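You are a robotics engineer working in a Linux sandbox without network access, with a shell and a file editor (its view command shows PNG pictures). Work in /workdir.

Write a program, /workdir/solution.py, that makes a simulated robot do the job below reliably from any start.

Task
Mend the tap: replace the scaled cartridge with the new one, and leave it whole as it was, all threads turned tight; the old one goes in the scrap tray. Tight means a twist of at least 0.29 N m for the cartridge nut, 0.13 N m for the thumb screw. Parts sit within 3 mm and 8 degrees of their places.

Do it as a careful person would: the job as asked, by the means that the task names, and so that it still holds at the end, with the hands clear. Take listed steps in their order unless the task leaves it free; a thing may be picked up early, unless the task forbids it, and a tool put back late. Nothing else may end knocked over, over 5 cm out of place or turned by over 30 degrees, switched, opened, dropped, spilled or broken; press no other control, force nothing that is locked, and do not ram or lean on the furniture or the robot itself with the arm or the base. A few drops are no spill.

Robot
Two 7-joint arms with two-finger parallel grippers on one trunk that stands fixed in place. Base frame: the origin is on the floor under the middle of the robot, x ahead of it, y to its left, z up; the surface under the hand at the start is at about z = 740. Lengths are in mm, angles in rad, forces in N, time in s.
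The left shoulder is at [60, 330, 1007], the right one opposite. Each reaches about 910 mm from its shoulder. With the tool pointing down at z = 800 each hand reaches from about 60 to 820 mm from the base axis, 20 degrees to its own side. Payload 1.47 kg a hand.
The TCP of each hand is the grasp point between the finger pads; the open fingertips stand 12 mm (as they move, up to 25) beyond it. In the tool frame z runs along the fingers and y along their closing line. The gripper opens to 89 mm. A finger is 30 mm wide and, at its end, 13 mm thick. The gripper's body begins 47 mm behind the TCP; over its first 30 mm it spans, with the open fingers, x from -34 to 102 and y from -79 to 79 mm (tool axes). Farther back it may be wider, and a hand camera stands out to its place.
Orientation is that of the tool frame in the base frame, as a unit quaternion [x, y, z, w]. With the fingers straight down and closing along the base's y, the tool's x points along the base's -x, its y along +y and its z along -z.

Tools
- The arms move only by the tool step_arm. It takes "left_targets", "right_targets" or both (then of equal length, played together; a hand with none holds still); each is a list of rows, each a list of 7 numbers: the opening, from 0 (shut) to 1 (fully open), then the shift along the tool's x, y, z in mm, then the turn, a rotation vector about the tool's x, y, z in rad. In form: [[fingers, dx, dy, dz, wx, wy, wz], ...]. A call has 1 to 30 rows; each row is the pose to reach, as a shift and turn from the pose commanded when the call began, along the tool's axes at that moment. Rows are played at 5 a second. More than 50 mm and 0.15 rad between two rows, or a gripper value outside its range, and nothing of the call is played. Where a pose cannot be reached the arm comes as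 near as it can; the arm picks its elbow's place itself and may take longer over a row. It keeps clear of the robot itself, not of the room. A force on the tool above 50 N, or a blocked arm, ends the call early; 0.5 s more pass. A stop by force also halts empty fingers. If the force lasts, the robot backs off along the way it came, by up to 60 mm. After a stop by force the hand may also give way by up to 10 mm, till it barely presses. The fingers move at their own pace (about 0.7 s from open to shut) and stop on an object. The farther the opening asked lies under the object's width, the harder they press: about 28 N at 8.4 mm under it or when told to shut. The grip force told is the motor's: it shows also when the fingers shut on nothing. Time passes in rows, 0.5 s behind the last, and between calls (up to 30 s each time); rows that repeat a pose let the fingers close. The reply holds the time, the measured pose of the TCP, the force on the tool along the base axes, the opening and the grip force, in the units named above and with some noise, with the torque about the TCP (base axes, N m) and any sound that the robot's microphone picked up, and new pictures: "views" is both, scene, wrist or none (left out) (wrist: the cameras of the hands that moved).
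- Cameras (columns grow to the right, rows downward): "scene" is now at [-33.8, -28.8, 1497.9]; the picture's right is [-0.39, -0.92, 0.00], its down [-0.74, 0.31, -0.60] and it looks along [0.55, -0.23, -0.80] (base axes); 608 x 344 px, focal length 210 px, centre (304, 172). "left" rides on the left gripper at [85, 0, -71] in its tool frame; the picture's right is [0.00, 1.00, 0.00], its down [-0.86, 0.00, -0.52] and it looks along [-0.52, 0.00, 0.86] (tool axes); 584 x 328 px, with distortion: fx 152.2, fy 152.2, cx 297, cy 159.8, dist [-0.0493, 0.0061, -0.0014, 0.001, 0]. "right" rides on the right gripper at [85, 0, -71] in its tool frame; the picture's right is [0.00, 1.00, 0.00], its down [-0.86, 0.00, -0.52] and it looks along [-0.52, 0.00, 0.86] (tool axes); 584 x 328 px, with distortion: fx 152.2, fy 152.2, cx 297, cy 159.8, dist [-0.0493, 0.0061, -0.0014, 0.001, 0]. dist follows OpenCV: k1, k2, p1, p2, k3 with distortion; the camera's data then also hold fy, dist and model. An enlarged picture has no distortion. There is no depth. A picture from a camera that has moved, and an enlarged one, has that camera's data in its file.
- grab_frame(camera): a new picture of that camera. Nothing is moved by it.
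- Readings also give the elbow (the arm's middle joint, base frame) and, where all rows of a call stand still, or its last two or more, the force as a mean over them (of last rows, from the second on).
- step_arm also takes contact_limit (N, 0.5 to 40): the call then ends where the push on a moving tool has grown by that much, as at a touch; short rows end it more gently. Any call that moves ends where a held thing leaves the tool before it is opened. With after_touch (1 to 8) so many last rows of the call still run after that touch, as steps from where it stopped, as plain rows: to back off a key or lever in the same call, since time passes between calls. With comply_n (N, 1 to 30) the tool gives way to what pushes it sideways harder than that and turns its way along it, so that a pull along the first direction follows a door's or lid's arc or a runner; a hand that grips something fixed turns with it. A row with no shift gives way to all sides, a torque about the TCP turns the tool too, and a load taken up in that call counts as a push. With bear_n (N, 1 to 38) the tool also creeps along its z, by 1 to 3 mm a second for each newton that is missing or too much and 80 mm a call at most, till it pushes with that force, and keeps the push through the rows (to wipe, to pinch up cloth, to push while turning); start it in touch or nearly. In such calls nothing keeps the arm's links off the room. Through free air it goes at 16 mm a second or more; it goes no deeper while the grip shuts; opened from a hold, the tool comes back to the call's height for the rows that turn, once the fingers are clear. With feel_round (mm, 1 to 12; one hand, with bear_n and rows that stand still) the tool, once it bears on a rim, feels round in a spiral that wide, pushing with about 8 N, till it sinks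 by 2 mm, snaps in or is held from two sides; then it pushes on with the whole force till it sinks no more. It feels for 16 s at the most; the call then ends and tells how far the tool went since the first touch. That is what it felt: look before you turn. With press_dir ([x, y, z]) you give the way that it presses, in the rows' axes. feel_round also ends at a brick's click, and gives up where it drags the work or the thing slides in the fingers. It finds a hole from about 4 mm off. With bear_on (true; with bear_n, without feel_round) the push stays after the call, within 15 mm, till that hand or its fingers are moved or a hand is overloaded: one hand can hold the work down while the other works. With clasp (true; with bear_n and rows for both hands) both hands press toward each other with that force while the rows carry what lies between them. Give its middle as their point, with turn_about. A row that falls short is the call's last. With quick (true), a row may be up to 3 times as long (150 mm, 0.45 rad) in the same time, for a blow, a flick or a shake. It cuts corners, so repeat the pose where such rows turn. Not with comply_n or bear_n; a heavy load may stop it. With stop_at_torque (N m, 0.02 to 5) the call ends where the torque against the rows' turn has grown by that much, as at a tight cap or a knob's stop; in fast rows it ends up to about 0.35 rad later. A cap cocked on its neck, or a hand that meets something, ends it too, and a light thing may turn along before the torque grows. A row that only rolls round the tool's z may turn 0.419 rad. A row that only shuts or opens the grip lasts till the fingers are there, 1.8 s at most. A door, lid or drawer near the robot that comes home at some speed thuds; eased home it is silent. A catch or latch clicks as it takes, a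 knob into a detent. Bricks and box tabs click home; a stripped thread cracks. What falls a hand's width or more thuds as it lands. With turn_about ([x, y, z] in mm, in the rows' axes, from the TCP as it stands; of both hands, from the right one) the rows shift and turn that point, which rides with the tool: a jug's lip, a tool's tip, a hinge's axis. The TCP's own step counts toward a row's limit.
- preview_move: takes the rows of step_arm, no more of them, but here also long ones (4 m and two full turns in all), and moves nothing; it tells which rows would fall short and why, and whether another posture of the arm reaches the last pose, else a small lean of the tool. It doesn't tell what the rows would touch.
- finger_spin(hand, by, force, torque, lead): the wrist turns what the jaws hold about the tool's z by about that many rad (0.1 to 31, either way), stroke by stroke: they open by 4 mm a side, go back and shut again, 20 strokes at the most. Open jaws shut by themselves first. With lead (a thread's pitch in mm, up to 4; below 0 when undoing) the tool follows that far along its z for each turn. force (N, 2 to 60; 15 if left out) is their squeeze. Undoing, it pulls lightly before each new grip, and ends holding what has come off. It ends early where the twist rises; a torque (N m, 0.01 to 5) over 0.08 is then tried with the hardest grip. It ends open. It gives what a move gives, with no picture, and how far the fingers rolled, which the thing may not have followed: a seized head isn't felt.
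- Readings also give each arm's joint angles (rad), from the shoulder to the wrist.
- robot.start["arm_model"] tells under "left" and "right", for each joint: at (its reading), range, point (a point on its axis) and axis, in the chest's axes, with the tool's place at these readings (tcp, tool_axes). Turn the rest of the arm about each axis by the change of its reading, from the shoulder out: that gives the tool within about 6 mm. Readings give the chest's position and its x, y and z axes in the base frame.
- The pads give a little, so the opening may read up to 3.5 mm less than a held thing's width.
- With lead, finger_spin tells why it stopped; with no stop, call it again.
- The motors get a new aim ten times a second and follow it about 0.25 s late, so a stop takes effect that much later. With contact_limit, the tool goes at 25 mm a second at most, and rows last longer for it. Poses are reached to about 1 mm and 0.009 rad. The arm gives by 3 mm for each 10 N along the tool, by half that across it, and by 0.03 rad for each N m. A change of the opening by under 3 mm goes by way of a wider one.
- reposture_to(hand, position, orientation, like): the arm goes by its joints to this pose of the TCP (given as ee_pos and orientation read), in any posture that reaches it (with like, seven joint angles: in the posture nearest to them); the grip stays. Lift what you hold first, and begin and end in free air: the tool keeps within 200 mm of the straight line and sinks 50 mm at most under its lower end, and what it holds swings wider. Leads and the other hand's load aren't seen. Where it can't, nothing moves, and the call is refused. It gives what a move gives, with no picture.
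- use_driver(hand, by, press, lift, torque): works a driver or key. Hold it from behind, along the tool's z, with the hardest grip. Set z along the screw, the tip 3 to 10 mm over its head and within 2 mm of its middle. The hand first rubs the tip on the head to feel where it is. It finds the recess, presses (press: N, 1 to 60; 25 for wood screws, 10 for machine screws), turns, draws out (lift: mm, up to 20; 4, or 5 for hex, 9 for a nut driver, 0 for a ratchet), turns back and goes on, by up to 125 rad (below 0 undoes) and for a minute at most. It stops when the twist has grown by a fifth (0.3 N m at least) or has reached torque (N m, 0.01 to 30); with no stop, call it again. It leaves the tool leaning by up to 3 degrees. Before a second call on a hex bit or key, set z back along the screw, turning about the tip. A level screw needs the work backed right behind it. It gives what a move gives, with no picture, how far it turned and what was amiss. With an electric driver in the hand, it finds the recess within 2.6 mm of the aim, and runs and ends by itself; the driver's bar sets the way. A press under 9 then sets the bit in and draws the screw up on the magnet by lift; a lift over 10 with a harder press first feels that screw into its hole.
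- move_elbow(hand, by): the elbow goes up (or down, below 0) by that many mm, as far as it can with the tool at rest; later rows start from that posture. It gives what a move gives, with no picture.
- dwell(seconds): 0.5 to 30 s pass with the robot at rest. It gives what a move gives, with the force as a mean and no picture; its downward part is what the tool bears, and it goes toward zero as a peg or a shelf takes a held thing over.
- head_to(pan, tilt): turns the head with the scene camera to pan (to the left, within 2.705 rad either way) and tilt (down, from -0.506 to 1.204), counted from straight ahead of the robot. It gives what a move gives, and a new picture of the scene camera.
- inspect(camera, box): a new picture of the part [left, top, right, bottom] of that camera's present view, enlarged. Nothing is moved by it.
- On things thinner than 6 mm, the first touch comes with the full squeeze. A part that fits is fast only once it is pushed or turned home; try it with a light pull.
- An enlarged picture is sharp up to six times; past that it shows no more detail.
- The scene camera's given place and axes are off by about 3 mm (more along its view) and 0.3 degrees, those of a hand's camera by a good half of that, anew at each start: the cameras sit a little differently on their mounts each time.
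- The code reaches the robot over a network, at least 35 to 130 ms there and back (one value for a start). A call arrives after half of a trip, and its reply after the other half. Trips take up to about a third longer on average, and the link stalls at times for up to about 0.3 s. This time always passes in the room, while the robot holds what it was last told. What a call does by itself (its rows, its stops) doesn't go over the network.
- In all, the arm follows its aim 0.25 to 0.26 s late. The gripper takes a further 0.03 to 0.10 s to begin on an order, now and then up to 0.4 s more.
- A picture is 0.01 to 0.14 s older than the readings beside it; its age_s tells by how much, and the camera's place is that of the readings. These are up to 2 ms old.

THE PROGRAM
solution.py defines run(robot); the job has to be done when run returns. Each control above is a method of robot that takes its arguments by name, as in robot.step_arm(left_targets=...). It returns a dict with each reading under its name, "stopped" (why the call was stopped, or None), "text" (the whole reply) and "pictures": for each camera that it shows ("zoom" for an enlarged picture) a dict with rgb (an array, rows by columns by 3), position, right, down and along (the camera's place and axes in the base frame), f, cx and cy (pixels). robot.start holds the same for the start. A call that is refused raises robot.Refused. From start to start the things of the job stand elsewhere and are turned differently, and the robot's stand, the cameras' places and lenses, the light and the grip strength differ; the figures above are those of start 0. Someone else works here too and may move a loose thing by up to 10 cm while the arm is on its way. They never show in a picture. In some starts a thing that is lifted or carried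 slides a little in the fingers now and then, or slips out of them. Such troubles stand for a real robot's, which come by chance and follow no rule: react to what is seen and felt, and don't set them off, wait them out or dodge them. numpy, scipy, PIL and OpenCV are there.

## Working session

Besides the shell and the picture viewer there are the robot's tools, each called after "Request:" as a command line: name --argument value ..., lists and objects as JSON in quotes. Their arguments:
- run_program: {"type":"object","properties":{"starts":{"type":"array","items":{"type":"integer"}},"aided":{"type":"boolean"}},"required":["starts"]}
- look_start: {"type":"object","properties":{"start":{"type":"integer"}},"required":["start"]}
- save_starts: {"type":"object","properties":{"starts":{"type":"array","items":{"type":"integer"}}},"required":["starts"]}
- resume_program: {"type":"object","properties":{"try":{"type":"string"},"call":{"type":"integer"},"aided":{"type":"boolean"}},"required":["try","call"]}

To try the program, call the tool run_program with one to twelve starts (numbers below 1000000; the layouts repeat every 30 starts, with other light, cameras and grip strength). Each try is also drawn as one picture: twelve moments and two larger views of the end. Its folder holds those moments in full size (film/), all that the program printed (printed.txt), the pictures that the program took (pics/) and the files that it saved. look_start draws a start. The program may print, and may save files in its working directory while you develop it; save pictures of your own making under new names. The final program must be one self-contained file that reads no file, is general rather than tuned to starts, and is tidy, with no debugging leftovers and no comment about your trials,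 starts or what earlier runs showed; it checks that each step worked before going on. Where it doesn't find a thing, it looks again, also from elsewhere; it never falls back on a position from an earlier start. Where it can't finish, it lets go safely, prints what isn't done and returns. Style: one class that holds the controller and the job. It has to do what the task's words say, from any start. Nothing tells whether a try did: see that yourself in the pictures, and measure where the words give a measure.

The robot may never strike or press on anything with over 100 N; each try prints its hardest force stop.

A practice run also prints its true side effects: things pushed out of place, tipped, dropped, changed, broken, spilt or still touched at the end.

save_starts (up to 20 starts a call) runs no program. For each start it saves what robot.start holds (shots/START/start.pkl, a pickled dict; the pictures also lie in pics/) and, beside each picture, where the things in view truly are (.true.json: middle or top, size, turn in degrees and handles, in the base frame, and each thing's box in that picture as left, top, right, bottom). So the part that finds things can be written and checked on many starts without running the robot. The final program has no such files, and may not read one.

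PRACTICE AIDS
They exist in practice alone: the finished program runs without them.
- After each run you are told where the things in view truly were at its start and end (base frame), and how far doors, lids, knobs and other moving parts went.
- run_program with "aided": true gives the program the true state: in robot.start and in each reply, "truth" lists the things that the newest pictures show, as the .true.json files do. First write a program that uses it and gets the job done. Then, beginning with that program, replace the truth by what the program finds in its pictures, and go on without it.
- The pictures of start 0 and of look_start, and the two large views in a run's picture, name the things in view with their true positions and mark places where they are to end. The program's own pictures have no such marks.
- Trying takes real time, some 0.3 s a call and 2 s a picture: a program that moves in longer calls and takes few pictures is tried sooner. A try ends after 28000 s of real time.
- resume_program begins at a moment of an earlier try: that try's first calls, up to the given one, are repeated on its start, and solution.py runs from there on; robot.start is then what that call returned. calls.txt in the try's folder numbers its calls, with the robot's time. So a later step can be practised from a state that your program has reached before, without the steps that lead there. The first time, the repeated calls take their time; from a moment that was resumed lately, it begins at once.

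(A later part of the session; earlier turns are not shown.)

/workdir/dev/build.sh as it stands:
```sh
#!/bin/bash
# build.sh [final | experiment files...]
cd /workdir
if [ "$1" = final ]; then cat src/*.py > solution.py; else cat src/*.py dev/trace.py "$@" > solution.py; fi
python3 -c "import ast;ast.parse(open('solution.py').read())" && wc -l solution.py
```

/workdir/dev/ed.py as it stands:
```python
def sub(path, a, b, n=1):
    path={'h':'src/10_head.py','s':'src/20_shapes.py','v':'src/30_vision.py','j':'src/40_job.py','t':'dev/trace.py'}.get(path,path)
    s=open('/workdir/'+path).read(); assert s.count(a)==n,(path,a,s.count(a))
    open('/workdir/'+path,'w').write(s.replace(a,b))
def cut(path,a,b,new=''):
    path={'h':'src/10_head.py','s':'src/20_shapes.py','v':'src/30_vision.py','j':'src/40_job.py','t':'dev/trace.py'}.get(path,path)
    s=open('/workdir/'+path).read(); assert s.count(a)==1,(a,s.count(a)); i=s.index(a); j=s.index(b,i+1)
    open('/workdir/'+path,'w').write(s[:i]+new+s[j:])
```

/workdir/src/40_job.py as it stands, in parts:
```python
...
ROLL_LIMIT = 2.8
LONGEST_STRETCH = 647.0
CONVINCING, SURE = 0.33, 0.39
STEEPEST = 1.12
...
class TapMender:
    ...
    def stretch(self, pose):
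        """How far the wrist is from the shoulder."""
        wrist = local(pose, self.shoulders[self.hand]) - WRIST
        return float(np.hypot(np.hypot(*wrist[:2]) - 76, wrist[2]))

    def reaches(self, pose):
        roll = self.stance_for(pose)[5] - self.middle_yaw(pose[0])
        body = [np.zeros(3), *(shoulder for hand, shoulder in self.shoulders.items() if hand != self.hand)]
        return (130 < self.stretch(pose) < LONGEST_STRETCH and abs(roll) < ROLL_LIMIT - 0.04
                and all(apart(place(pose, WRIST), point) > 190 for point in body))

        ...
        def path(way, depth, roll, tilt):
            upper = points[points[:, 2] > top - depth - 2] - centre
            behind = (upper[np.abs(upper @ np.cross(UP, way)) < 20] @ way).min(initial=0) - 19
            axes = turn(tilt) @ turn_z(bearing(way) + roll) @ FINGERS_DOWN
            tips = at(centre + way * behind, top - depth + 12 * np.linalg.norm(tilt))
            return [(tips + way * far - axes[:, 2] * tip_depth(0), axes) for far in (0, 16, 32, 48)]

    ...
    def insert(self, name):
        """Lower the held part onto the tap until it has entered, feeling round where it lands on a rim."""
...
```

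```bash
cd /workdir; cp -r src src_bak5; python3 - <<'E'
import sys; sys.path.insert(0,'dev')
from ed import *
sub('j',"return (130 < self.stretch(pose) < LONGEST_STRETCH and","return (SHORTEST_STRETCH < self.stretch(pose) < LONGEST_STRETCH and")
sub('j',"LONGEST_STRETCH = 647.0\n","SHORTEST_STRETCH, LONGEST_STRETCH = 138.0, 647.0\n")
E
dev/build.sh dev/drop2.py; awk 'length>120' src/*.py; cat dev/trace.py
```

```text
1946 solution.py


# ======================= development tracing =======================
import json, time, traceback, functools
np.set_printoptions(precision=1, suppress=True, linewidth=200)
TRUE = {'screw':'thumb screw','lever':'tap lever','dome':'cover dome','nut':'cartridge nut','new':'new cartridge','old':'scaled cartridge','tray':'scrap tray','board':'tap kit board'}
LOG = open('log.txt','w',buffering=1); G = SimpleNamespace(job=None,depth=0,n=0,truth={},view=None,fresh={},hook=None,limit=2500)
def log(*a): print('%4.0f'%(G.job.state['t'] if G.job else 0),' '*G.depth+' '.join(str(x) for x in a),file=LOG)
def note(rep):
    for t in rep.get('truth') or []: G.truth[t['name']]=t; G.fresh[t['name']]=G.n
def fmt(x):
    if isinstance(x,tuple) and len(x)==2 and isinstance(x[1],np.ndarray) and x[1].shape==(3,3):
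        return '(%s ln%.2f x%.2f z%.2f)'%(np.asarray(x[0]),lean(x),bearing(x[1][:,0]),bearing(x[1][:,2]))
    if isinstance(x,(float,np.floating)): return '%.2f'%x
    if isinstance(x,(list,tuple)): return '['+' '.join(fmt(y) for y in x)+']'
    if isinstance(x,SimpleNamespace): return 'v%d'%getattr(x,'n',-1)
    return str(x)
def versus(name,pose):
    t=G.truth.get(TRUE.get(name))
    if not t or pose is None: return ''
    c=place(pose,{'lever':[34,0,8.5],'new':[1.5,0,33],'old':[1.5,0,33],'screw':[0,0,12.5],'dome':[0,0,18],'nut':[0,0,11],'tray':[0,0,15],'board':[0,0,14.5]}[name])
    return 'ERR%s tilt %d/%d dyaw %d age %d'%(c-t['centre'],np.degrees(lean(pose)),t['tilt'],np.degrees(wrap(bearing(pose[1][:,0])-np.radians(t['yaw']-90))),G.n-G.fresh[TRUE[name]])
_spot=spot
def spot(views,solid,poses,shifts,*a,**k):
    t0=time.process_time(); r=_spot(views,solid,poses,shifts,*a,**k); name=next((n for n,s in SHAPES.items() if s is solid),'stem')
    if not getattr(G,'inner',0) and not getattr(G,'quiet',0): log('spot',name,fmt(views),len(poses),fmt(r),versus(name,r[0]) if name in TRUE else '','%.1fs'%(time.process_time()-t0))
    FITS.write(json.dumps(dict(name=name,views=[getattr(v,'n',-1) for v in views],p=np.asarray(r[0][0]).tolist(),R=r[0][1].tolist(),score=r[1]))+'\n')
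    return r
FITS=open('fits.jsonl','w',buffering=1)
_any=spot_any_way
def spot_any_way(views,name,*a):
    t0=time.process_time(); G.inner=1; r=_any(views,name,*a); G.inner=0; log('any',name,fmt(views),fmt(r),versus(name,r[0]),'%.1fs'%(time.process_time()-t0)); return r
_key=turn_to_key
def turn_to_key(*a):
    r=_key(*a); log('key',fmt(r),versus('new',r[0])); return r
def traced(name):
    f=getattr(TapMender,name)
    @functools.wraps(f)
    def g(self,*a,**k):
        log('>',name,self.hand[0],*[fmt(x) for x in a if name!='is_bare']); G.depth+=1
        if name=='calibrate': G.quiet=1
        try: r=f(self,*a,**k)
        except Exception as e:
            G.depth-=1; G.quiet=0; log('!',name,repr(e)[:200]); raise
        G.depth-=1; extra=''
        if name=='calibrate': G.quiet=0; extra=fmt(self.poses['body'])+str(self.mounts[self.hand]*[1,1,1,1e3,1e3,1e3])+versus('screw',self.poses['screw'])
        if name=='in_hand': extra=fmt(self.grasp)+versus(self.held,chain(self.tool(),self.grasp))
        if name=='locate': extra=versus(a[0],r)
        if name=='examine': extra=versus(a[0],r[0])
        if r is not None or extra: log('<',name,fmt(r),extra)
        return r
    setattr(TapMender,name,g)
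for _n in 'way_out fasten_lever survey calibrate prepare set_aside unwind put_in_socket put_in_tray scrap_old put_on locate examine make_room nudge socket_in_place watch_tap in_hand pick_up lift let_go set_down park lower_into find_socket park_screw unscrew pull_tight twist_now screw_home insert sits make_safe is_bare find_tray'.split():
    if hasattr(TapMender,_n): traced(_n)
_call=TapMender.call
def call(self,control,**k):
    G.job=self
    if self.state['t']>G.limit: raise SystemError('too long')
    r=_call(self,control,**k); note(r); h=self.hand; rows=k.get(h+'_targets')
    ex={a:b for a,b in r.items() if a not in('stopped','text','t','pictures','truth') and not a.startswith(('left_','right_','chest','head')) and 'allow a turn' not in a}
    s=self.stance(); G.prev=getattr(G,'want',None)
    if control!='dwell': log('.',control if not rows else len(rows),h[0],s[:3],'t%.2f y%.2f'%(np.hypot(*s[3:5]),s[5]),np.array(self.reading('joint angles')),'F',self.reading('ft_force'),'Mz',self.reading('moment')[2],'w',self.reading('width'),self.reading('grasp_force'),
        {a:b for a,b in k.items() if a not in (h+'_targets','views')} or '',(r['stopped'] or '')[:100],str(ex)[:300] if ex else '')
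    if G.hook: G.hook(self)
    return r
TapMender.call=call
_picture=TapMender.picture
def picture(self,*a):
    robot=self.robot
    class Spy:
        def inspect(s,**k): r=robot.inspect(**k); G.n+=1; note(r); s.truth=r.get('truth'); return r
    self.robot=spy=Spy()
    try: v=_picture(self,*a)
    finally: self.robot=robot
    v.n=G.n; d={x:(b.tolist() if hasattr(b,'tolist') else b) for x,b in v.picture.items() if x!='rgb'}
    d.update(balance=v.balance.tolist(),hand=self.hand,truth=spy.truth,tcp=v.tool[0].tolist(),quat=self.reading('orientation'),width=v.opening,mount=self.mounts[self.hand].tolist(),
             poses={n:[np.asarray(p[0]).tolist(),p[1].tolist()] for n,p in self.poses.items()},held=self.held,grasp=self.held and [self.grasp[0].tolist(),self.grasp[1].tolist()])
    cv2.imwrite('v%03d.png'%G.n,v.picture['rgb'][:,:,::-1]); json.dump(d,open('v%03d.json'%G.n,'w')); return v
TapMender.picture=picture
def run(robot):
    note(robot.start); t0=time.process_time()
    try:
        job=TapMender(robot); G.job=job
        globals().get('experiment',TapMender.work)(job)
    except Exception: log(traceback.format_exc()); print(traceback.format_exc()[-400:])
    print('t %.0f cpu %.0f pics %d'%(job.state['t'],time.process_time()-t0,G.n))
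```

Request:
run_program --starts '[97,98,99,100,101,102,103,104,105,106,107,108]' --aided true

```text
start 97: the program ran to its end; ended at 734 s after 283 calls; force stops 0; side effects: none; picture: runs/034_start97/film.png
truly, at the start (base frame, mm): new cartridge middle [514.0, 343.0, 773.0], turned -147.0 degrees; tap lever middle [463.0, -50.0, 873.0], turned -90.0 degrees; cover dome middle [497.0, -50.0, 846.0], turned -90.0 degrees; thumb screw middle [497.0, -50.0, 881.0], turned -90.0 degrees; scrap top [505.0, -248.0, 744.0], turned -115.0 degrees; tap kit board middle [444.0, 173.0, 754.0], turned -82.0 degrees; mixer tap middle [462.0, -50.0, 790.0], turned -90.0 degrees; scrap tray middle [505.0, -248.0, 755.0], turned -115.0 degrees
truly, at the end (base frame, mm): new cartridge middle [380.0, -62.0, 757.0], turned -110.0 degrees; tap lever middle [358.0, -182.0, 747.0], turned -94.0 degrees; cartridge nut middle [331.0, -110.0, 751.0], turned 4.0 degrees; cover dome middle [333.0, -5.0, 758.0], turned -89.0 degrees; thumb screw middle [417.0, 96.0, 769.0], turned 21.0 degrees; scaled cartridge middle [506.0, -251.0, 777.0], turned -89.0 degrees; scrap top [505.0, -248.0, 744.0], turned -115.0 degrees; clip pack middle [412.0, 540.0, 749.0], turned -86.0 degrees; olive pack middle [522.0, 540.0, 749.0], turned -86.0 degrees; brown site box right inner wall middle [404.0, 649.0, 741.0], turned to 0.0 degrees (shut 90.0, open 0.0); scrap tray middle [505.0, -248.0, 755.0], turned -115.0 degrees
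truly, parts that move: brown site box right inner wall turns from 90 (shut) to 0 (open) degrees: 0 at the start, 0 to 0 on the way, 0 at the end; brown site box right wall top turns from 90 (shut) to 0 (open) degrees: 0 at the start, 0 to 0 on the way, 0 at the end; brown site box right front ear turns from 90 (shut) to 0 (open) degrees: -0 at the start, -0 to -0 on the way, -0 at the end; brown site box right back ear turns from 90 (shut) to 0 (open) degrees: 0 at the start, 0 to 0 on the way, 0 at the end; brown site box right outer wall turns from 90 (shut) to 0 (open) degrees: 0 at the start, 0 to 0 on the way, 0 at the end; brown site box right lid wing turns from 90 (shut) to 0 (open) degrees: 0 at the start, 0 to 0 on the way, 0 at the end
Trying to fit the new cartridge: the new cartridge slipped out of the fingers.
Trying to fit the new cartridge: the fingers had no room at the new cartridge.
Trying to fit the new cartridge: the fingers had no room at the new cartridge.
Trying to fit the new cartridge: the fingers had no room at the new cartridge.
Trying to fit the new cartridge: the fingers had no room at the new cartridge.
Trying to fit the new cartridge: the fingers had no room at the new cartridge.
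Trying to fit the new cartridge: the fingers had no room at the new cartridge.
Trying to fit the new cartridge: the fingers had no room at the new cartridge.
Trying to fit the new cartridge: the fingers had no room at the new cartridge.
Trying to fit the new cartridge: the fingers had no room at the new cartridge.
Not done: fit the new cartridge; fit the cartridge nut; fit the cover dome; fit the lever; fasten the lever with the thumb screw.
t 734 cpu 266 pics 76

start 98: the program ran to its end; ended at 1518 s after 669 calls; force stops 0; side effects: none; picture: runs/034_start98/film.png
truly, at the start (base frame, mm): new cartridge middle [515.0, 375.0, 773.0], turned 94.0 degrees; tap lever middle [413.0, 0.0, 873.0], turned -90.0 degrees; cover dome middle [447.0, 0.0, 846.0], turned -90.0 degrees; thumb screw middle [447.0, 0.0, 881.0], turned -90.0 degrees; scrap top [474.0, -159.0, 744.0], turned -94.0 degrees; mixer tap middle [412.0, 0.0, 790.0], turned -90.0 degrees; scrap tray middle [474.0, -159.0, 755.0], turned -94.0 degrees; tap kit board middle [377.0, 265.0, 754.0], turned -103.0 degrees; tap leaflet middle [664.0, -43.0, 873.0], turned -96.0 degrees
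truly, at the end (base frame, mm): new cartridge middle [446.0, 1.0, 848.0], turned -89.0 degrees; tap lever middle [414.0, 0.0, 873.0], turned -89.0 degrees; cartridge nut middle [447.0, 0.0, 843.0], turned 130.0 degrees; cover dome middle [447.0, 0.0, 846.0], turned 68.0 degrees; thumb screw middle [447.0, 0.0, 881.0], turned 55.0 degrees; scaled cartridge middle [475.0, -164.0, 777.0], turned -82.0 degrees; scrap top [475.0, -166.0, 744.0], turned -91.0 degrees; clip pack middle [362.0, 590.0, 749.0], turned -86.0 degrees; tap kit board middle [377.0, 265.0, 754.0], turned -103.0 degrees; olive pack middle [472.0, 590.0, 749.0], turned -86.0 degrees; brown site box right inner wall middle [354.0, 699.0, 741.0], turned to 0.0 degrees (shut 90.0, open 0.0)
truly, parts that move: brown site box right inner wall turns from 90 (shut) to 0 (open) degrees: 0 at the start, 0 to 0 on the way, 0 at the end; brown site box right wall top turns from 90 (shut) to 0 (open) degrees: 0 at the start, 0 to 0 on the way, 0 at the end; brown site box right back ear turns from 90 (shut) to 0 (open) degrees: 0 at the start, 0 to 0 on the way, 0 at the end; brown site box right lid wing turns from 90 (shut) to 0 (open) degrees: 0 at the start, 0 to 0 on the way, 0 at the end; brown site box right outer wall turns from 90 (shut) to 0 (open) degrees: 0 at the start, 0 to 0 on the way, 0 at the end; brown site box back wall turns from 90 (shut) to 0 (open) degrees: -0 at the start, -0 to -0 on the way, -0 at the end
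Trying to fit the new cartridge: the new cartridge slipped out of the fingers.
Trying to fit the new cartridge: the fingers had no room at the new cartridge.
Trying to fit the new cartridge: the fingers had no room at the new cartridge.
Trying to fit the new cartridge: the fingers had no room at the new cartridge.
Trying to fit the new cartridge: the fingers had no room at the new cartridge.
Trying to fit the cover dome: the cover dome slipped out of the fingers.
Trying to fit the lever: the lever slipped out of the fingers.
Trying to fit the lever: the fingers had no room at the lever.
Trying to fasten the lever with the thumb screw: the thumb screw slipped out of the fingers.
The tap is mended.
t 1518 cpu 423 pics 166

start 99: the program ran to its end; ended at 1024 s after 491 calls; force stops 0; side effects: mt cartridge on the floor; picture: runs/034_start99/film.png
truly, at the start (base frame, mm): new cartridge middle [389.0, 299.0, 787.0], turned -10.0 degrees; tap lever middle [463.0, 0.0, 873.0], turned -90.0 degrees; cover dome middle [497.0, 0.0, 846.0], turned -90.0 degrees; thumb screw middle [497.0, 0.0, 881.0], turned -90.0 degrees; scrap top [566.0, -233.0, 744.0], turned -58.0 degrees; tap kit board middle [444.0, 282.0, 754.0], turned -66.0 degrees; mixer tap middle [462.0, 0.0, 790.0], turned -90.0 degrees; tap leaflet middle [714.0, 92.0, 873.0], turned -91.0 degrees
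truly, at the end (base frame, mm): new cartridge middle [55.0, 272.0, 17.0], turned -44.0 degrees; tap lever middle [418.0, -150.0, 747.0], turned -89.0 degrees; cartridge nut middle [332.0, -76.0, 751.0], turned 1.0 degrees; cover dome middle [347.0, 89.0, 758.0], turned -99.0 degrees; thumb screw middle [438.0, 201.0, 769.0], turned 29.0 degrees; scaled cartridge middle [567.0, -233.0, 777.0], turned -97.0 degrees; scrap top [566.0, -233.0, 744.0], turned -58.0 degrees; clip pack middle [412.0, 590.0, 749.0], turned -86.0 degrees; tap kit board middle [444.0, 282.0, 754.0], turned -66.0 degrees; olive pack middle [522.0, 590.0, 749.0], turned -86.0 degrees; brown site box right inner wall middle [404.0, 699.0, 741.0], turned to 0.0 degrees (shut 90.0, open 0.0)
truly, parts that move: brown site box right inner wall turns from 90 (shut) to 0 (open) degrees: 0 at the start, 0 to 0 on the way, 0 at the end; brown site box right wall top turns from 90 (shut) to 0 (open) degrees: 0 at the start, 0 to 0 on the way, 0 at the end; brown site box right back ear turns from 90 (shut) to 0 (open) degrees: 0 at the start, 0 to 0 on the way, 0 at the end; brown site box right lid wing turns from 90 (shut) to 0 (open) degrees: 0 at the start, 0 to 0 on the way, 0 at the end; brown site box right outer wall turns from 90 (shut) to 0 (open) degrees: 0 at the start, 0 to 0 on the way, 0 at the end; brown site box right front ear turns from 90 (shut) to 0 (open) degrees: -0 at the start, -0 to -0 on the way, -0 at the end; brown site box back wall turns from 90 (shut) to 0 (open) degrees: -0 at the start, -0 to -0 on the way, -0 at the end; brown site box lid turns from 90 (shut) to 0 (open) degrees: -0 at the start, -0 to -0 on the way, -0 at the end
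Trying to fit the new cartridge: the new cartridge slipped out of the fingers.
Trying to fit the new cartridge: the new cartridge slipped out of the fingers.
Trying to fit the new cartridge: the new cartridge was not found.
Trying to fit the new cartridge: the new cartridge was not found.
Trying to fit the new cartridge: the new cartridge was not found.
Trying to fit the new cartridge: the new cartridge was not found.
Trying to fit the new cartridge: the new cartridge was not found.
Trying to fit the new cartridge: the new cartridge was not found.
Trying to fit the new cartridge: the new cartridge was not found.
Trying to fit the new cartridge: the new cartridge was not found.
Not done: fit the new cartridge; fit the cartridge nut; fit the cover dome; fit the lever; fasten the lever with the thumb screw.
t 1024 cpu 221 pics 185

start 100: the program ran to its end; ended at 858 s after 466 calls; force stops 0; side effects: none; picture: runs/034_start100/film.png
truly, at the start (base frame, mm): new cartridge middle [606.0, 207.0, 787.0], turned 167.0 degrees; tap lever middle [513.0, 0.0, 873.0], turned -90.0 degrees; cover dome middle [547.0, 0.0, 846.0], turned -90.0 degrees; thumb screw middle [547.0, 0.0, 881.0], turned -90.0 degrees; scrap top [560.0, -175.0, 744.0], turned -70.0 degrees; tap kit board middle [519.0, 250.0, 754.0], turned -77.0 degrees; mixer tap middle [512.0, 0.0, 790.0], turned -90.0 degrees; scrap tray middle [560.0, -175.0, 755.0], turned -70.0 degrees
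truly, at the end (base frame, mm): new cartridge middle [546.0, 0.0, 848.0], turned -90.0 degrees; tap lever middle [513.0, 0.0, 873.0], turned -90.0 degrees; cover dome middle [547.0, 0.0, 846.0], turned -90.0 degrees; thumb screw middle [547.0, 0.0, 881.0], turned -178.0 degrees; scaled cartridge middle [562.0, -177.0, 777.0], turned -91.0 degrees; scrap top [561.0, -176.0, 744.0], turned -70.0 degrees; clip pack middle [462.0, 590.0, 749.0], turned -86.0 degrees; tap kit board middle [519.0, 250.0, 754.0], turned -77.0 degrees
Trying to take off the thumb screw: the thumb screw slipped out of the fingers.
Trying to take off the cartridge nut: the cartridge nut slipped out of the fingers.
Trying to fit the lever: the lever slipped out of the fingers.
The tap is mended.
t 858 cpu 129 pics 98

start 101: the program ran to its end; ended at 1232 s after 635 calls; force stops 0; side effects: mt nut on the floor; picture: runs/034_start101/film.png
truly, at the start (base frame, mm): new cartridge middle [399.0, 387.0, 773.0], turned -96.0 degrees; tap lever middle [463.0, 0.0, 873.0], turned -90.0 degrees; cover dome middle [497.0, 0.0, 846.0], turned -90.0 degrees; thumb screw middle [497.0, 0.0, 881.0], turned -90.0 degrees; scrap top [506.0, -224.0, 744.0], turned -99.0 degrees; scrap tray middle [506.0, -224.0, 755.0], turned -99.0 degrees; mixer tap middle [462.0, 0.0, 790.0], turned -90.0 degrees; tap kit board middle [450.0, 260.0, 754.0], turned -60.0 degrees; tap leaflet middle [723.0, 65.0, 873.0], turned -84.0 degrees
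truly, at the end (base frame, mm): new cartridge middle [496.0, 0.0, 848.0], turned -88.0 degrees; tap lever middle [384.0, -123.0, 747.0], turned 42.0 degrees; cover dome middle [348.0, 93.0, 758.0], turned -99.0 degrees; thumb screw middle [451.0, 179.0, 769.0], turned -27.0 degrees; scaled cartridge middle [506.0, -228.0, 777.0], turned -95.0 degrees; scrap top [506.0, -224.0, 744.0], turned -99.0 degrees; clip pack middle [412.0, 590.0, 749.0], turned -86.0 degrees; tap kit board middle [449.0, 260.0, 754.0], turned -60.0 degrees; olive pack middle [522.0, 590.0, 749.0], turned -86.0 degrees; scrap tray middle [506.0, -224.0, 755.0], turned -99.0 degrees; brown site box right inner wall middle [404.0, 699.0, 741.0], turned to 0.0 degrees (shut 90.0, open 0.0)
truly, parts that move: brown site box right inner wall turns from 90 (shut) to 0 (open) degrees: 0 at the start, 0 to 0 on the way, 0 at the end; brown site box right wall top turns from 90 (shut) to 0 (open) degrees: 0 at the start, 0 to 0 on the way, 0 at the end; brown site box right outer wall turns from 90 (shut) to 0 (open) degrees: 0 at the start, 0 to 0 on the way, 0 at the end; brown site box right front ear turns from 90 (shut) to 0 (open) degrees: -0 at the start, -0 to -0 on the way, -0 at the end; brown site box right back ear turns from 90 (shut) to 0 (open) degrees: 0 at the start, 0 to 0 on the way, 0 at the end; brown site box right lid wing turns from 90 (shut) to 0 (open) degrees: 0 at the start, 0 to 0 on the way, 0 at the end
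Trying to take off the lever: the lever slipped out of the fingers.
Trying to take off the lever: the fingers had no room at the lever.
Trying to fit the cartridge nut: the cartridge nut slipped out of the fingers.
Trying to fit the cartridge nut: the cartridge nut was not found.
Trying to fit the cartridge nut: the cartridge nut was not found.
Trying to fit the cartridge nut: the cartridge nut was not found.
Trying to fit the cartridge nut: the cartridge nut was not found.
Trying to fit the cartridge nut: the cartridge nut was not found.
Trying to fit the cartridge nut: the cartridge nut was not found.
Trying to fit the cartridge nut: the cartridge nut was not found.
Trying to fit the cartridge nut: the cartridge nut was not found.
Trying to fit the cartridge nut: the cartridge nut was not found.
Not done: fit the cartridge nut; fit the cover dome; fit the lever; fasten the lever with the thumb screw.
t 1232 cpu 392 pics 293

start 102: the program ran to its end; ended at 301 s after 168 calls; force stops 0; side effects: none; picture: runs/034_start102/film.png
truly, at the start (base frame, mm): new cartridge middle [482.0, 131.0, 787.0], turned -168.0 degrees; tap lever middle [563.0, -50.0, 873.0], turned -90.0 degrees; cover dome middle [597.0, -50.0, 846.0], turned -90.0 degrees; thumb screw middle [597.0, -50.0, 881.0], turned -90.0 degrees; scrap top [618.0, -214.0, 744.0], turned -83.0 degrees; tap kit board middle [492.0, 169.0, 754.0], turned -87.0 degrees
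truly, at the end (base frame, mm): new cartridge middle [482.0, 131.0, 787.0], turned -168.0 degrees; tap lever middle [563.0, -50.0, 872.0], turned -90.0 degrees; cover dome middle [597.0, -50.0, 846.0], turned -90.0 degrees; thumb screw middle [489.0, -11.0, 752.0], turned -114.0 degrees; scaled cartridge middle [596.0, -50.0, 848.0], turned -90.0 degrees; scrap top [618.0, -214.0, 744.0], turned -83.0 degrees; clip pack middle [512.0, 540.0, 749.0], turned -86.0 degrees
truly, parts that move: brown site box right inner wall turns from 90 (shut) to 0 (open) degrees: 0 at the start, 0 to 0 on the way, 0 at the end
Trying to take off the thumb screw: the thumb screw slipped out of the fingers.
Trying to take off the thumb screw: the fingers did not close on the thumb screw.
Trying to take off the thumb screw: the fingers did not close on the thumb screw.
Trying to take off the thumb screw: the fingers had no room at the thumb screw.
Trying to take off the thumb screw: the fingers did not close on the thumb screw.
Trying to take off the thumb screw: the fingers did not close on the thumb screw.
Trying to take off the thumb screw: the fingers had no room at the thumb screw.
Trying to take off the thumb screw: the fingers did not close on the thumb screw.
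Trying to take off the thumb screw: the fingers did not close on the thumb screw.
Trying to take off the thumb screw: the fingers had no room at the thumb screw.
Not done: take off the thumb screw; take off the lever; take off the cover dome; take off the cartridge nut; put the old cartridge in the scrap tray; fit the new cartridge; fit the cartridge nut; fit the cover dome; fit the lever; fasten the lever with the thumb screw.
t 301 cpu 55 pics 40

start 103: the program ran to its end; ended at 922 s after 378 calls; force stops 0; side effects: none; picture: runs/034_start103/film.png
truly, at the start (base frame, mm): new cartridge middle [470.0, 218.0, 787.0], turned 74.0 degrees; tap lever middle [563.0, -100.0, 873.0], turned -90.0 degrees; cover dome middle [597.0, -100.0, 846.0], turned -90.0 degrees; thumb screw middle [597.0, -100.0, 881.0], turned -90.0 degrees; scrap top [605.0, -295.0, 744.0], turned -83.0 degrees; tap kit board middle [506.0, 174.0, 754.0], turned -106.0 degrees; mixer tap middle [562.0, -100.0, 790.0], turned -90.0 degrees; scrap tray middle [605.0, -295.0, 755.0], turned -83.0 degrees
truly, at the end (base frame, mm): new cartridge middle [595.0, -100.0, 849.0], turned -90.0 degrees; tap lever middle [561.0, -100.0, 871.0], turned -90.0 degrees; cartridge nut middle [491.0, -129.0, 751.0], turned -157.0 degrees; cover dome middle [447.0, -9.0, 758.0], turned -101.0 degrees; thumb screw middle [449.0, 116.0, 769.0], turned 19.0 degrees; scaled cartridge middle [607.0, -297.0, 777.0], turned -82.0 degrees; scrap top [605.0, -295.0, 744.0], turned -83.0 degrees; clip pack middle [512.0, 490.0, 749.0], turned -86.0 degrees; brown site box right inner wall middle [504.0, 599.0, 741.0], turned to 0.0 degrees (shut 90.0, open 0.0); brown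 site box right front ear middle [422.0, 662.0, 741.0], turned to -0.0 degrees (shut 90.0, open 0.0); brown site box right wall top middle [504.0, 628.0, 741.0], turned to 0.0 degrees (shut 90.0, open 0.0)
truly, parts that move: brown site box right inner wall turns from 90 (shut) to 0 (open) degrees: 0 at the start, 0 to 0 on the way, 0 at the end; brown site box right front ear turns from 90 (shut) to 0 (open) degrees: -0 at the start, -0 to -0 on the way, -0 at the end; brown site box right wall top turns from 90 (shut) to 0 (open) degrees: 0 at the start, 0 to 0 on the way, 0 at the end; brown site box right outer wall turns from 90 (shut) to 0 (open) degrees: 0 at the start, 0 to 0 on the way, 0 at the end
Trying to fit the new cartridge: the new cartridge slipped out of the fingers.
Trying to fit the new cartridge: the fingers had no room at the new cartridge.
Trying to fit the cartridge nut: the cartridge nut slipped out of the fingers.
Trying to fit the cartridge nut: the fingers had no room at the cartridge nut.
Trying to fit the cartridge nut: the fingers had no room at the cartridge nut.
Trying to fit the cartridge nut: the lever slipped out of the fingers.
Trying to fit the cartridge nut: the fingers had no room at the cartridge nut.
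Trying to fit the cartridge nut: the fingers had no room at the cartridge nut.
Trying to fit the cartridge nut: the fingers had no room at the cartridge nut.
Trying to fit the cartridge nut: the fingers had no room at the cartridge nut.
Trying to fit the cartridge nut: the fingers had no room at the cartridge nut.
Trying to fit the cartridge nut: the fingers had no room at the cartridge nut.
Not done: fit the cartridge nut; fit the cover dome; fit the lever; fasten the lever with the thumb screw.
t 922 cpu 352 pics 101

start 104: the program ran to its end; ended at 1438 s after 643 calls; force stops 0; side effects: none; picture: runs/034_start104/film.png
truly, at the start (base frame, mm): new cartridge middle [666.0, 309.0, 773.0], turned -143.0 degrees; tap lever middle [563.0, 0.0, 873.0], turned -90.0 degrees; cover dome middle [597.0, 0.0, 846.0], turned -90.0 degrees; thumb screw middle [597.0, 0.0, 881.0], turned -90.0 degrees; scrap top [611.0, -199.0, 744.0], turned -91.0 degrees; tap kit board middle [572.0, 250.0, 754.0], turned -77.0 degrees; scrap tray middle [611.0, -199.0, 755.0], turned -91.0 degrees; mixer tap middle [562.0, 0.0, 790.0], turned -90.0 degrees
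truly, at the end (base frame, mm): tap lever middle [563.0, -1.0, 873.0], turned -86.0 degrees; cartridge nut middle [597.0, 1.0, 843.0], turned 122.0 degrees; cover dome middle [597.0, 1.0, 846.0], turned -90.0 degrees; thumb screw middle [597.0, 1.0, 881.0], turned 104.0 degrees; scaled cartridge middle [611.0, -205.0, 777.0], turned -89.0 degrees; scrap top [611.0, -204.0, 744.0], turned -89.0 degrees; clip pack middle [512.0, 590.0, 749.0], turned -86.0 degrees
truly, parts that move: brown site box right inner wall turns from 90 (shut) to 0 (open) degrees: 0 at the start, 0 to 0 on the way, 0 at the end; brown site box right wall top turns from 90 (shut) to 0 (open) degrees: 0 at the start, 0 to 0 on the way, 0 at the end; brown site box right outer wall turns from 90 (shut) to 0 (open) degrees: 0 at the start, 0 to 0 on the way, 0 at the end; brown site box right back ear turns from 90 (shut) to 0 (open) degrees: 0 at the start, 0 to 0 on the way, 0 at the end; brown site box right front ear turns from 90 (shut) to 0 (open) degrees: -0 at the start, -0 to -0 on the way, -0 at the end; brown site box right lid wing turns from 90 (shut) to 0 (open) degrees: 0 at the start, 0 to 0 on the way, 0 at the end
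Trying to take off the lever: the lever slipped out of the fingers.
Trying to take off the lever: the fingers had no room at the lever.
Trying to take off the lever: the fingers had no room at the lever.
Trying to take off the cartridge nut: the cartridge nut slipped out of the fingers.
Trying to take off the cartridge nut: the cartridge nut slipped out of the fingers.
Trying to take off the cartridge nut: the cartridge nut slipped out of the fingers.
Trying to fit the new cartridge: the new cartridge slipped out of the fingers.
Trying to fit the cartridge nut: the cartridge nut slipped out of the fingers.
Trying to fit the cartridge nut: the cartridge nut slipped out of the fingers.
Trying to fit the lever: the fingers had no room at the lever.
The tap is mended.
t 1438 cpu 419 pics 199

start 105: the program ran to its end; ended at 991 s after 517 calls; force stops 0; side effects: none; picture: runs/034_start105/film.png
truly, at the start (base frame, mm): new cartridge middle [426.0, 197.0, 787.0], turned -9.0 degrees; tap lever middle [463.0, 50.0, 873.0], turned -90.0 degrees; cover dome middle [497.0, 50.0, 846.0], turned -90.0 degrees; thumb screw middle [497.0, 50.0, 881.0], turned -90.0 degrees; scrap top [523.0, -215.0, 744.0], turned -84.0 degrees; mixer tap middle [462.0, 50.0, 790.0], turned -90.0 degrees; tap kit board middle [454.0, 305.0, 754.0], turned -82.0 degrees; scrap tray middle [523.0, -215.0, 755.0], turned -84.0 degrees; tap leaflet middle [686.0, 163.0, 873.0], turned -91.0 degrees
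truly, at the end (base frame, mm): new cartridge middle [496.0, 50.0, 848.0], turned -90.0 degrees; tap lever middle [463.0, 50.0, 873.0], turned -90.0 degrees; cover dome middle [497.0, 50.0, 846.0], turned -90.0 degrees; thumb screw middle [497.0, 50.0, 881.0], turned -178.0 degrees; scaled cartridge middle [523.0, -212.0, 777.0], turned -93.0 degrees; scrap top [523.0, -215.0, 744.0], turned -84.0 degrees; tap kit board middle [454.0, 305.0, 754.0], turned -82.0 degrees; clip pack middle [412.0, 640.0, 749.0], turned -86.0 degrees; olive pack middle [522.0, 640.0, 749.0], turned -86.0 degrees
Trying to fit the lever: the lever slipped out of the fingers.
Trying to fasten the lever with the thumb screw: the thumb screw slipped out of the fingers.
The tap is mended.
t 990 cpu 135 pics 116

start 106: the program ran to its end; ended at 2023 s after 786 calls; force stops 0; side effects: none; picture: runs/034_start106/film.png
truly, at the start (base frame, mm): new cartridge middle [555.0, 231.0, 787.0], turned -88.0 degrees; tap lever middle [513.0, -50.0, 873.0], turned -90.0 degrees; cover dome middle [547.0, -50.0, 846.0], turned -90.0 degrees; thumb screw middle [547.0, -50.0, 881.0], turned -90.0 degrees; scrap top [556.0, -319.0, 744.0], turned -111.0 degrees; mixer tap middle [512.0, -50.0, 790.0], turned -90.0 degrees; tap kit board middle [556.0, 207.0, 754.0], turned -91.0 degrees
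truly, at the end (base frame, mm): new cartridge middle [546.0, -50.0, 848.0], turned -92.0 degrees; tap lever middle [451.0, -28.0, 792.0], turned -6.0 degrees; cartridge nut middle [547.0, -50.0, 843.0], turned 64.0 degrees; cover dome middle [547.0, -50.0, 846.0], turned -79.0 degrees; thumb screw middle [515.0, 136.0, 769.0], turned -1.0 degrees; scaled cartridge middle [557.0, -319.0, 777.0], turned -85.0 degrees; scrap top [556.0, -319.0, 744.0], turned -111.0 degrees; clip pack middle [462.0, 540.0, 749.0], turned -86.0 degrees; scrap tray middle [556.0, -319.0, 755.0], turned -111.0 degrees; brown site box right inner wall middle [454.0, 649.0, 741.0], turned to 0.0 degrees (shut 90.0, open 0.0); olive pack middle [572.0, 540.0, 749.0], turned -86.0 degrees; brown site box right wall top middle [454.0, 678.0, 741.0], turned to 0.0 degrees (shut 90.0, open 0.0)
truly, parts that move: brown site box right inner wall turns from 90 (shut) to 0 (open) degrees: 0 at the start, 0 to 0 on the way, 0 at the end; brown site box right wall top turns from 90 (shut) to 0 (open) degrees: 0 at the start, 0 to 0 on the way, 0 at the end; brown site box right back ear turns from 90 (shut) to 0 (open) degrees: 0 at the start, 0 to 0 on the way, 0 at the end; brown site box right outer wall turns from 90 (shut) to 0 (open) degrees: 0 at the start, 0 to 0 on the way, 0 at the end; brown site box right lid wing turns from 90 (shut) to 0 (open) degrees: 0 at the start, 0 to 0 on the way, 0 at the end; brown site box right front ear turns from 90 (shut) to 0 (open) degrees: -0 at the start, -0 to -0 on the way, -0 at the end
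Trying to fit the cartridge nut: the cartridge nut slipped out of the fingers.
Trying to fit the lever: the lever slipped out of the fingers.
Trying to fit the lever: the lever was not found.
Trying to fit the lever: the lever was not found.
Trying to fit the lever: the lever was not found.
Trying to fit the lever: the lever was not found.
Trying to fit the lever: the lever was not found.
Trying to fit the lever: the lever was not found.
Trying to fit the lever: the lever was not found.
Trying to fit the lever: the lever was not found.
Trying to fit the lever: the lever was not found.
Not done: fit the lever; fasten the lever with the thumb screw.
t 2023 cpu 1027 pics 346

start 107: the program ran to its end; ended at 1246 s after 585 calls; force stops 0; side effects: none; picture: runs/034_start107/film.png
truly, at the start (base frame, mm): new cartridge middle [432.0, 132.0, 756.0], turned 12.0 degrees; tap lever middle [513.0, 50.0, 873.0], turned -90.0 degrees; cover dome middle [547.0, 50.0, 846.0], turned -90.0 degrees; thumb screw middle [547.0, 50.0, 881.0], turned -90.0 degrees; scrap top [559.0, -152.0, 744.0], turned -75.0 degrees; tap kit board middle [472.0, 298.0, 754.0], turned -81.0 degrees; scrap tray middle [559.0, -152.0, 755.0], turned -75.0 degrees; mixer tap middle [512.0, 50.0, 790.0], turned -90.0 degrees; tap leaflet middle [725.0, 174.0, 873.0], turned -89.0 degrees
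truly, at the end (base frame, mm): new cartridge middle [546.0, 50.0, 848.0], turned -90.0 degrees; tap lever middle [513.0, 50.0, 873.0], turned -90.0 degrees; cartridge nut middle [547.0, 50.0, 843.0], turned 82.0 degrees; cover dome middle [547.0, 50.0, 846.0], turned -61.0 degrees; thumb screw middle [547.0, 50.0, 881.0], turned 128.0 degrees; scaled cartridge middle [566.0, -169.0, 777.0], turned -90.0 degrees; scrap top [564.0, -169.0, 744.0], turned -73.0 degrees; tap kit board middle [472.0, 298.0, 754.0], turned -81.0 degrees; clip pack middle [462.0, 640.0, 749.0], turned -86.0 degrees
truly, parts that move: brown site box right inner wall turns from 90 (shut) to 0 (open) degrees: 0 at the start, 0 to 0 on the way, 0 at the end; brown site box right back ear turns from 90 (shut) to 0 (open) degrees: 0 at the start, 0 to 0 on the way, 0 at the end; brown site box right front ear turns from 90 (shut) to 0 (open) degrees: -0 at the start, -0 to -0 on the way, -0 at the end; brown site box right lid wing turns from 90 (shut) to 0 (open) degrees: 0 at the start, 0 to 0 on the way, 0 at the end; brown site box front wall turns from 90 (shut) to 0 (open) degrees: 0 at the start, 0 to 0 on the way, 0 at the end
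Trying to take off the lever: the lever slipped out of the fingers.
Trying to take off the lever: the fingers had no room at the lever.
Trying to take off the lever: the fingers had no room at the lever.
Trying to take off the cartridge nut: the cartridge nut slipped out of the fingers.
Trying to fit the cover dome: the cover dome slipped out of the fingers.
The tap is mended.
t 1246 cpu 290 pics 135

start 108: the program ran to its end; ended at 1033 s after 573 calls; force stops 0; side effects: none; picture: runs/034_start108/film.png
truly, at the start (base frame, mm): new cartridge middle [449.0, 230.0, 787.0], turned 49.0 degrees; tap lever middle [413.0, -50.0, 873.0], turned -90.0 degrees; cover dome middle [447.0, -50.0, 846.0], turned -90.0 degrees; thumb screw middle [447.0, -50.0, 881.0], turned -90.0 degrees; scrap top [496.0, -255.0, 744.0], turned -63.0 degrees; scrap tray middle [496.0, -255.0, 755.0], turned -63.0 degrees; tap kit board middle [401.0, 239.0, 754.0], turned -101.0 degrees; mixer tap middle [412.0, -50.0, 790.0], turned -90.0 degrees; tap leaflet middle [632.0, 56.0, 873.0], turned -87.0 degrees
truly, at the end (base frame, mm): tap lever middle [413.0, -49.0, 873.0], turned -90.0 degrees; cover dome middle [447.0, -50.0, 846.0], turned -90.0 degrees; thumb screw middle [447.0, -50.0, 881.0], turned 119.0 degrees; scaled cartridge middle [497.0, -256.0, 777.0], turned -99.0 degrees; scrap top [496.0, -255.0, 744.0], turned -63.0 degrees; clip pack middle [362.0, 540.0, 749.0], turned -86.0 degrees; olive pack middle [472.0, 540.0, 749.0], turned -86.0 degrees; tap kit board middle [401.0, 239.0, 754.0], turned -101.0 degrees; brown site box right inner wall middle [354.0, 649.0, 741.0], turned to 0.0 degrees (shut 90.0, open 0.0);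 scrap tray middle [496.0, -255.0, 755.0], turned -63.0 degrees; brown site box right wall top middle [354.0, 678.0, 741.0], turned to 0.0 degrees (shut 90.0, open 0.0); brown site box right outer wall middle [354.0, 707.0, 741.0], turned to 0.0 degrees (shut 90.0, open 0.0)
truly, parts that move: brown site box right inner wall turns from 90 (shut) to 0 (open) degrees: 0 at the start, 0 to 0 on the way, 0 at the end; brown site box right wall top turns from 90 (shut) to 0 (open) degrees: 0 at the start, 0 to 0 on the way, 0 at the end; brown site box right outer wall turns from 90 (shut) to 0 (open) degrees: 0 at the start, 0 to 0 on the way, 0 at the end; brown site box right lid wing turns from 90 (shut) to 0 (open) degrees: 0 at the start, 0 to 0 on the way, 0 at the end; brown site box lid turns from 90 (shut) to 0 (open) degrees: -0 at the start, -0 to -0 on the way, -0 at the end; brown site box tuck flap turns from 90 (shut) to 0 (open) degrees: -0 at the start, -0 to -0 on the way, -0 at the end
Trying to take off the lever: the lever slipped out of the fingers.
Trying to fit the cartridge nut: the cartridge nut slipped out of the fingers.
Trying to fit the cartridge nut: the left arm does not reach.
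Trying to fit the cartridge nut: the left arm does not reach.
Trying to fit the cartridge nut: the left arm does not reach.
Trying to fit the cartridge nut: the left arm does not reach.
Trying to fasten the lever with the thumb screw: the thumb screw slipped out of the fingers.
The tap is mended.
t 1033 cpu 147 pics 115
```

```bash
cd /workdir; grep -h DROP runs/034_*/log.txt | cut -c1-200 | wc -l; for s in 97 99 101 102 103 106 108; do echo == $s; grep -n -E 'DROP|slipped' runs/034_start$s/log.txt | grep -v -E '! (park|put|set|insert|lift|fasten)' | cut -c1-200; done; cat dev/lg.sh
```

```text
25
== 97
345: 375  DROP new from [ 408.8 -100.1  799.4] to [380.0, -62.0, 757.0] tilt 90 tap [497.  -49.7 740.6] rel [117.   12.4  16.4]
== 99
== 101
159: 192  DROP lever from [423.1 -28.6 823.4] to [427.0, -85.0, 748.0] tilt 179 tap [496.9   0.1 740.7] rel [70.1 84.9  7.3]
455: 568  DROP nut from [402.8 -26.3 827.8] to [506.0, -487.0, 12.0] tilt 177 tap [496.9   0.1 740.7] rel [  -7.9  487.1 -728.7]
== 102
125: 165  DROP screw from [489.1 -11.  853.6] to [489.0, -11.0, 752.0] tilt 0 tap [596.9 -50.1 739.3] rel [107.8 -39.2  12.7]
== 103
337: 345  DROP new from [513.1 -57.7 803. ] to [432.0, -52.0, 757.0] tilt 90 tap [597.  -99.6 740.9] rel [164.9 -48.1  16.1]
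477: 490  DROP nut from [ 488.3 -101.2  828.4] to [491.0, -129.0, 751.0] tilt 180 tap [597.  -99.6 740.9] rel [106.1  29.1  10.1]
613: 678    DROP lever from [596.3 -99.4 888.4] to [561.0, -100.0, 871.0] tilt 7 tap [597.  -99.6 740.9] rel [ 36.    0.3 130.1]
614: 678   ! make_room RuntimeError('the lever slipped out of the fingers')
615: 678  ! pick_up RuntimeError('the lever slipped out of the fingers')
== 106
380: 382  DROP nut from [490.7 -69.4 827.7] to [510.0, -135.0, 761.0] tilt 148 tap [547.1 -50.1 740.6] rel [37.1 84.9 20.4]
699: 750  DROP lever from [433.3 -26.6 828.2] to [451.0, -28.0, 792.0] tilt 65 tap [547.1 -50.1 740.6] rel [ 96.1 -22.1  51.4]
== 108
160: 189  DROP lever from [446.5 -48.8 886.5] to [412.0, -54.0, 855.0] tilt 51 tap [447.1 -49.7 739.7] rel [ 35.1   4.4 115.3]
421: 463  DROP nut from [365.5 -54.9 826.8] to [442.0, -135.0, 760.0] tilt 149 tap [447.1 -49.7 739.7] rel [ 5.  85.3 20.3]
905: 903   DROP screw from [ 428.3 -107.7  779.3] to [429.0, -109.0, 769.0] tilt 0 tap [447.1 -49.7 739.7] rel [18.  59.4 29.3]
#!/bin/bash
# lg.sh run from to [grep -v pattern]
awk -v a=$2 -v b=$3 '$1>=a && $1<=b' /workdir/runs/$1/log.txt | sed -e 's/the force on the tool changed by as much as was asked.*/TOUCH/' -e "s/{'contact_limit': \([0-9.]*\)}/cl\1/" -e 's/stopped in row \([0-9]*\) ([a-z]* hand):/r\1/' -e 's/ tilt / t/' -e 's/ age 0//' -e 's/  */ /g' -e 's/\[ /[/g' -e "s/left hand out of reach, approached as far as the arm can/OOR/" | grep -v "${4:-^$}" | cut -c1-${W:-190}
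```

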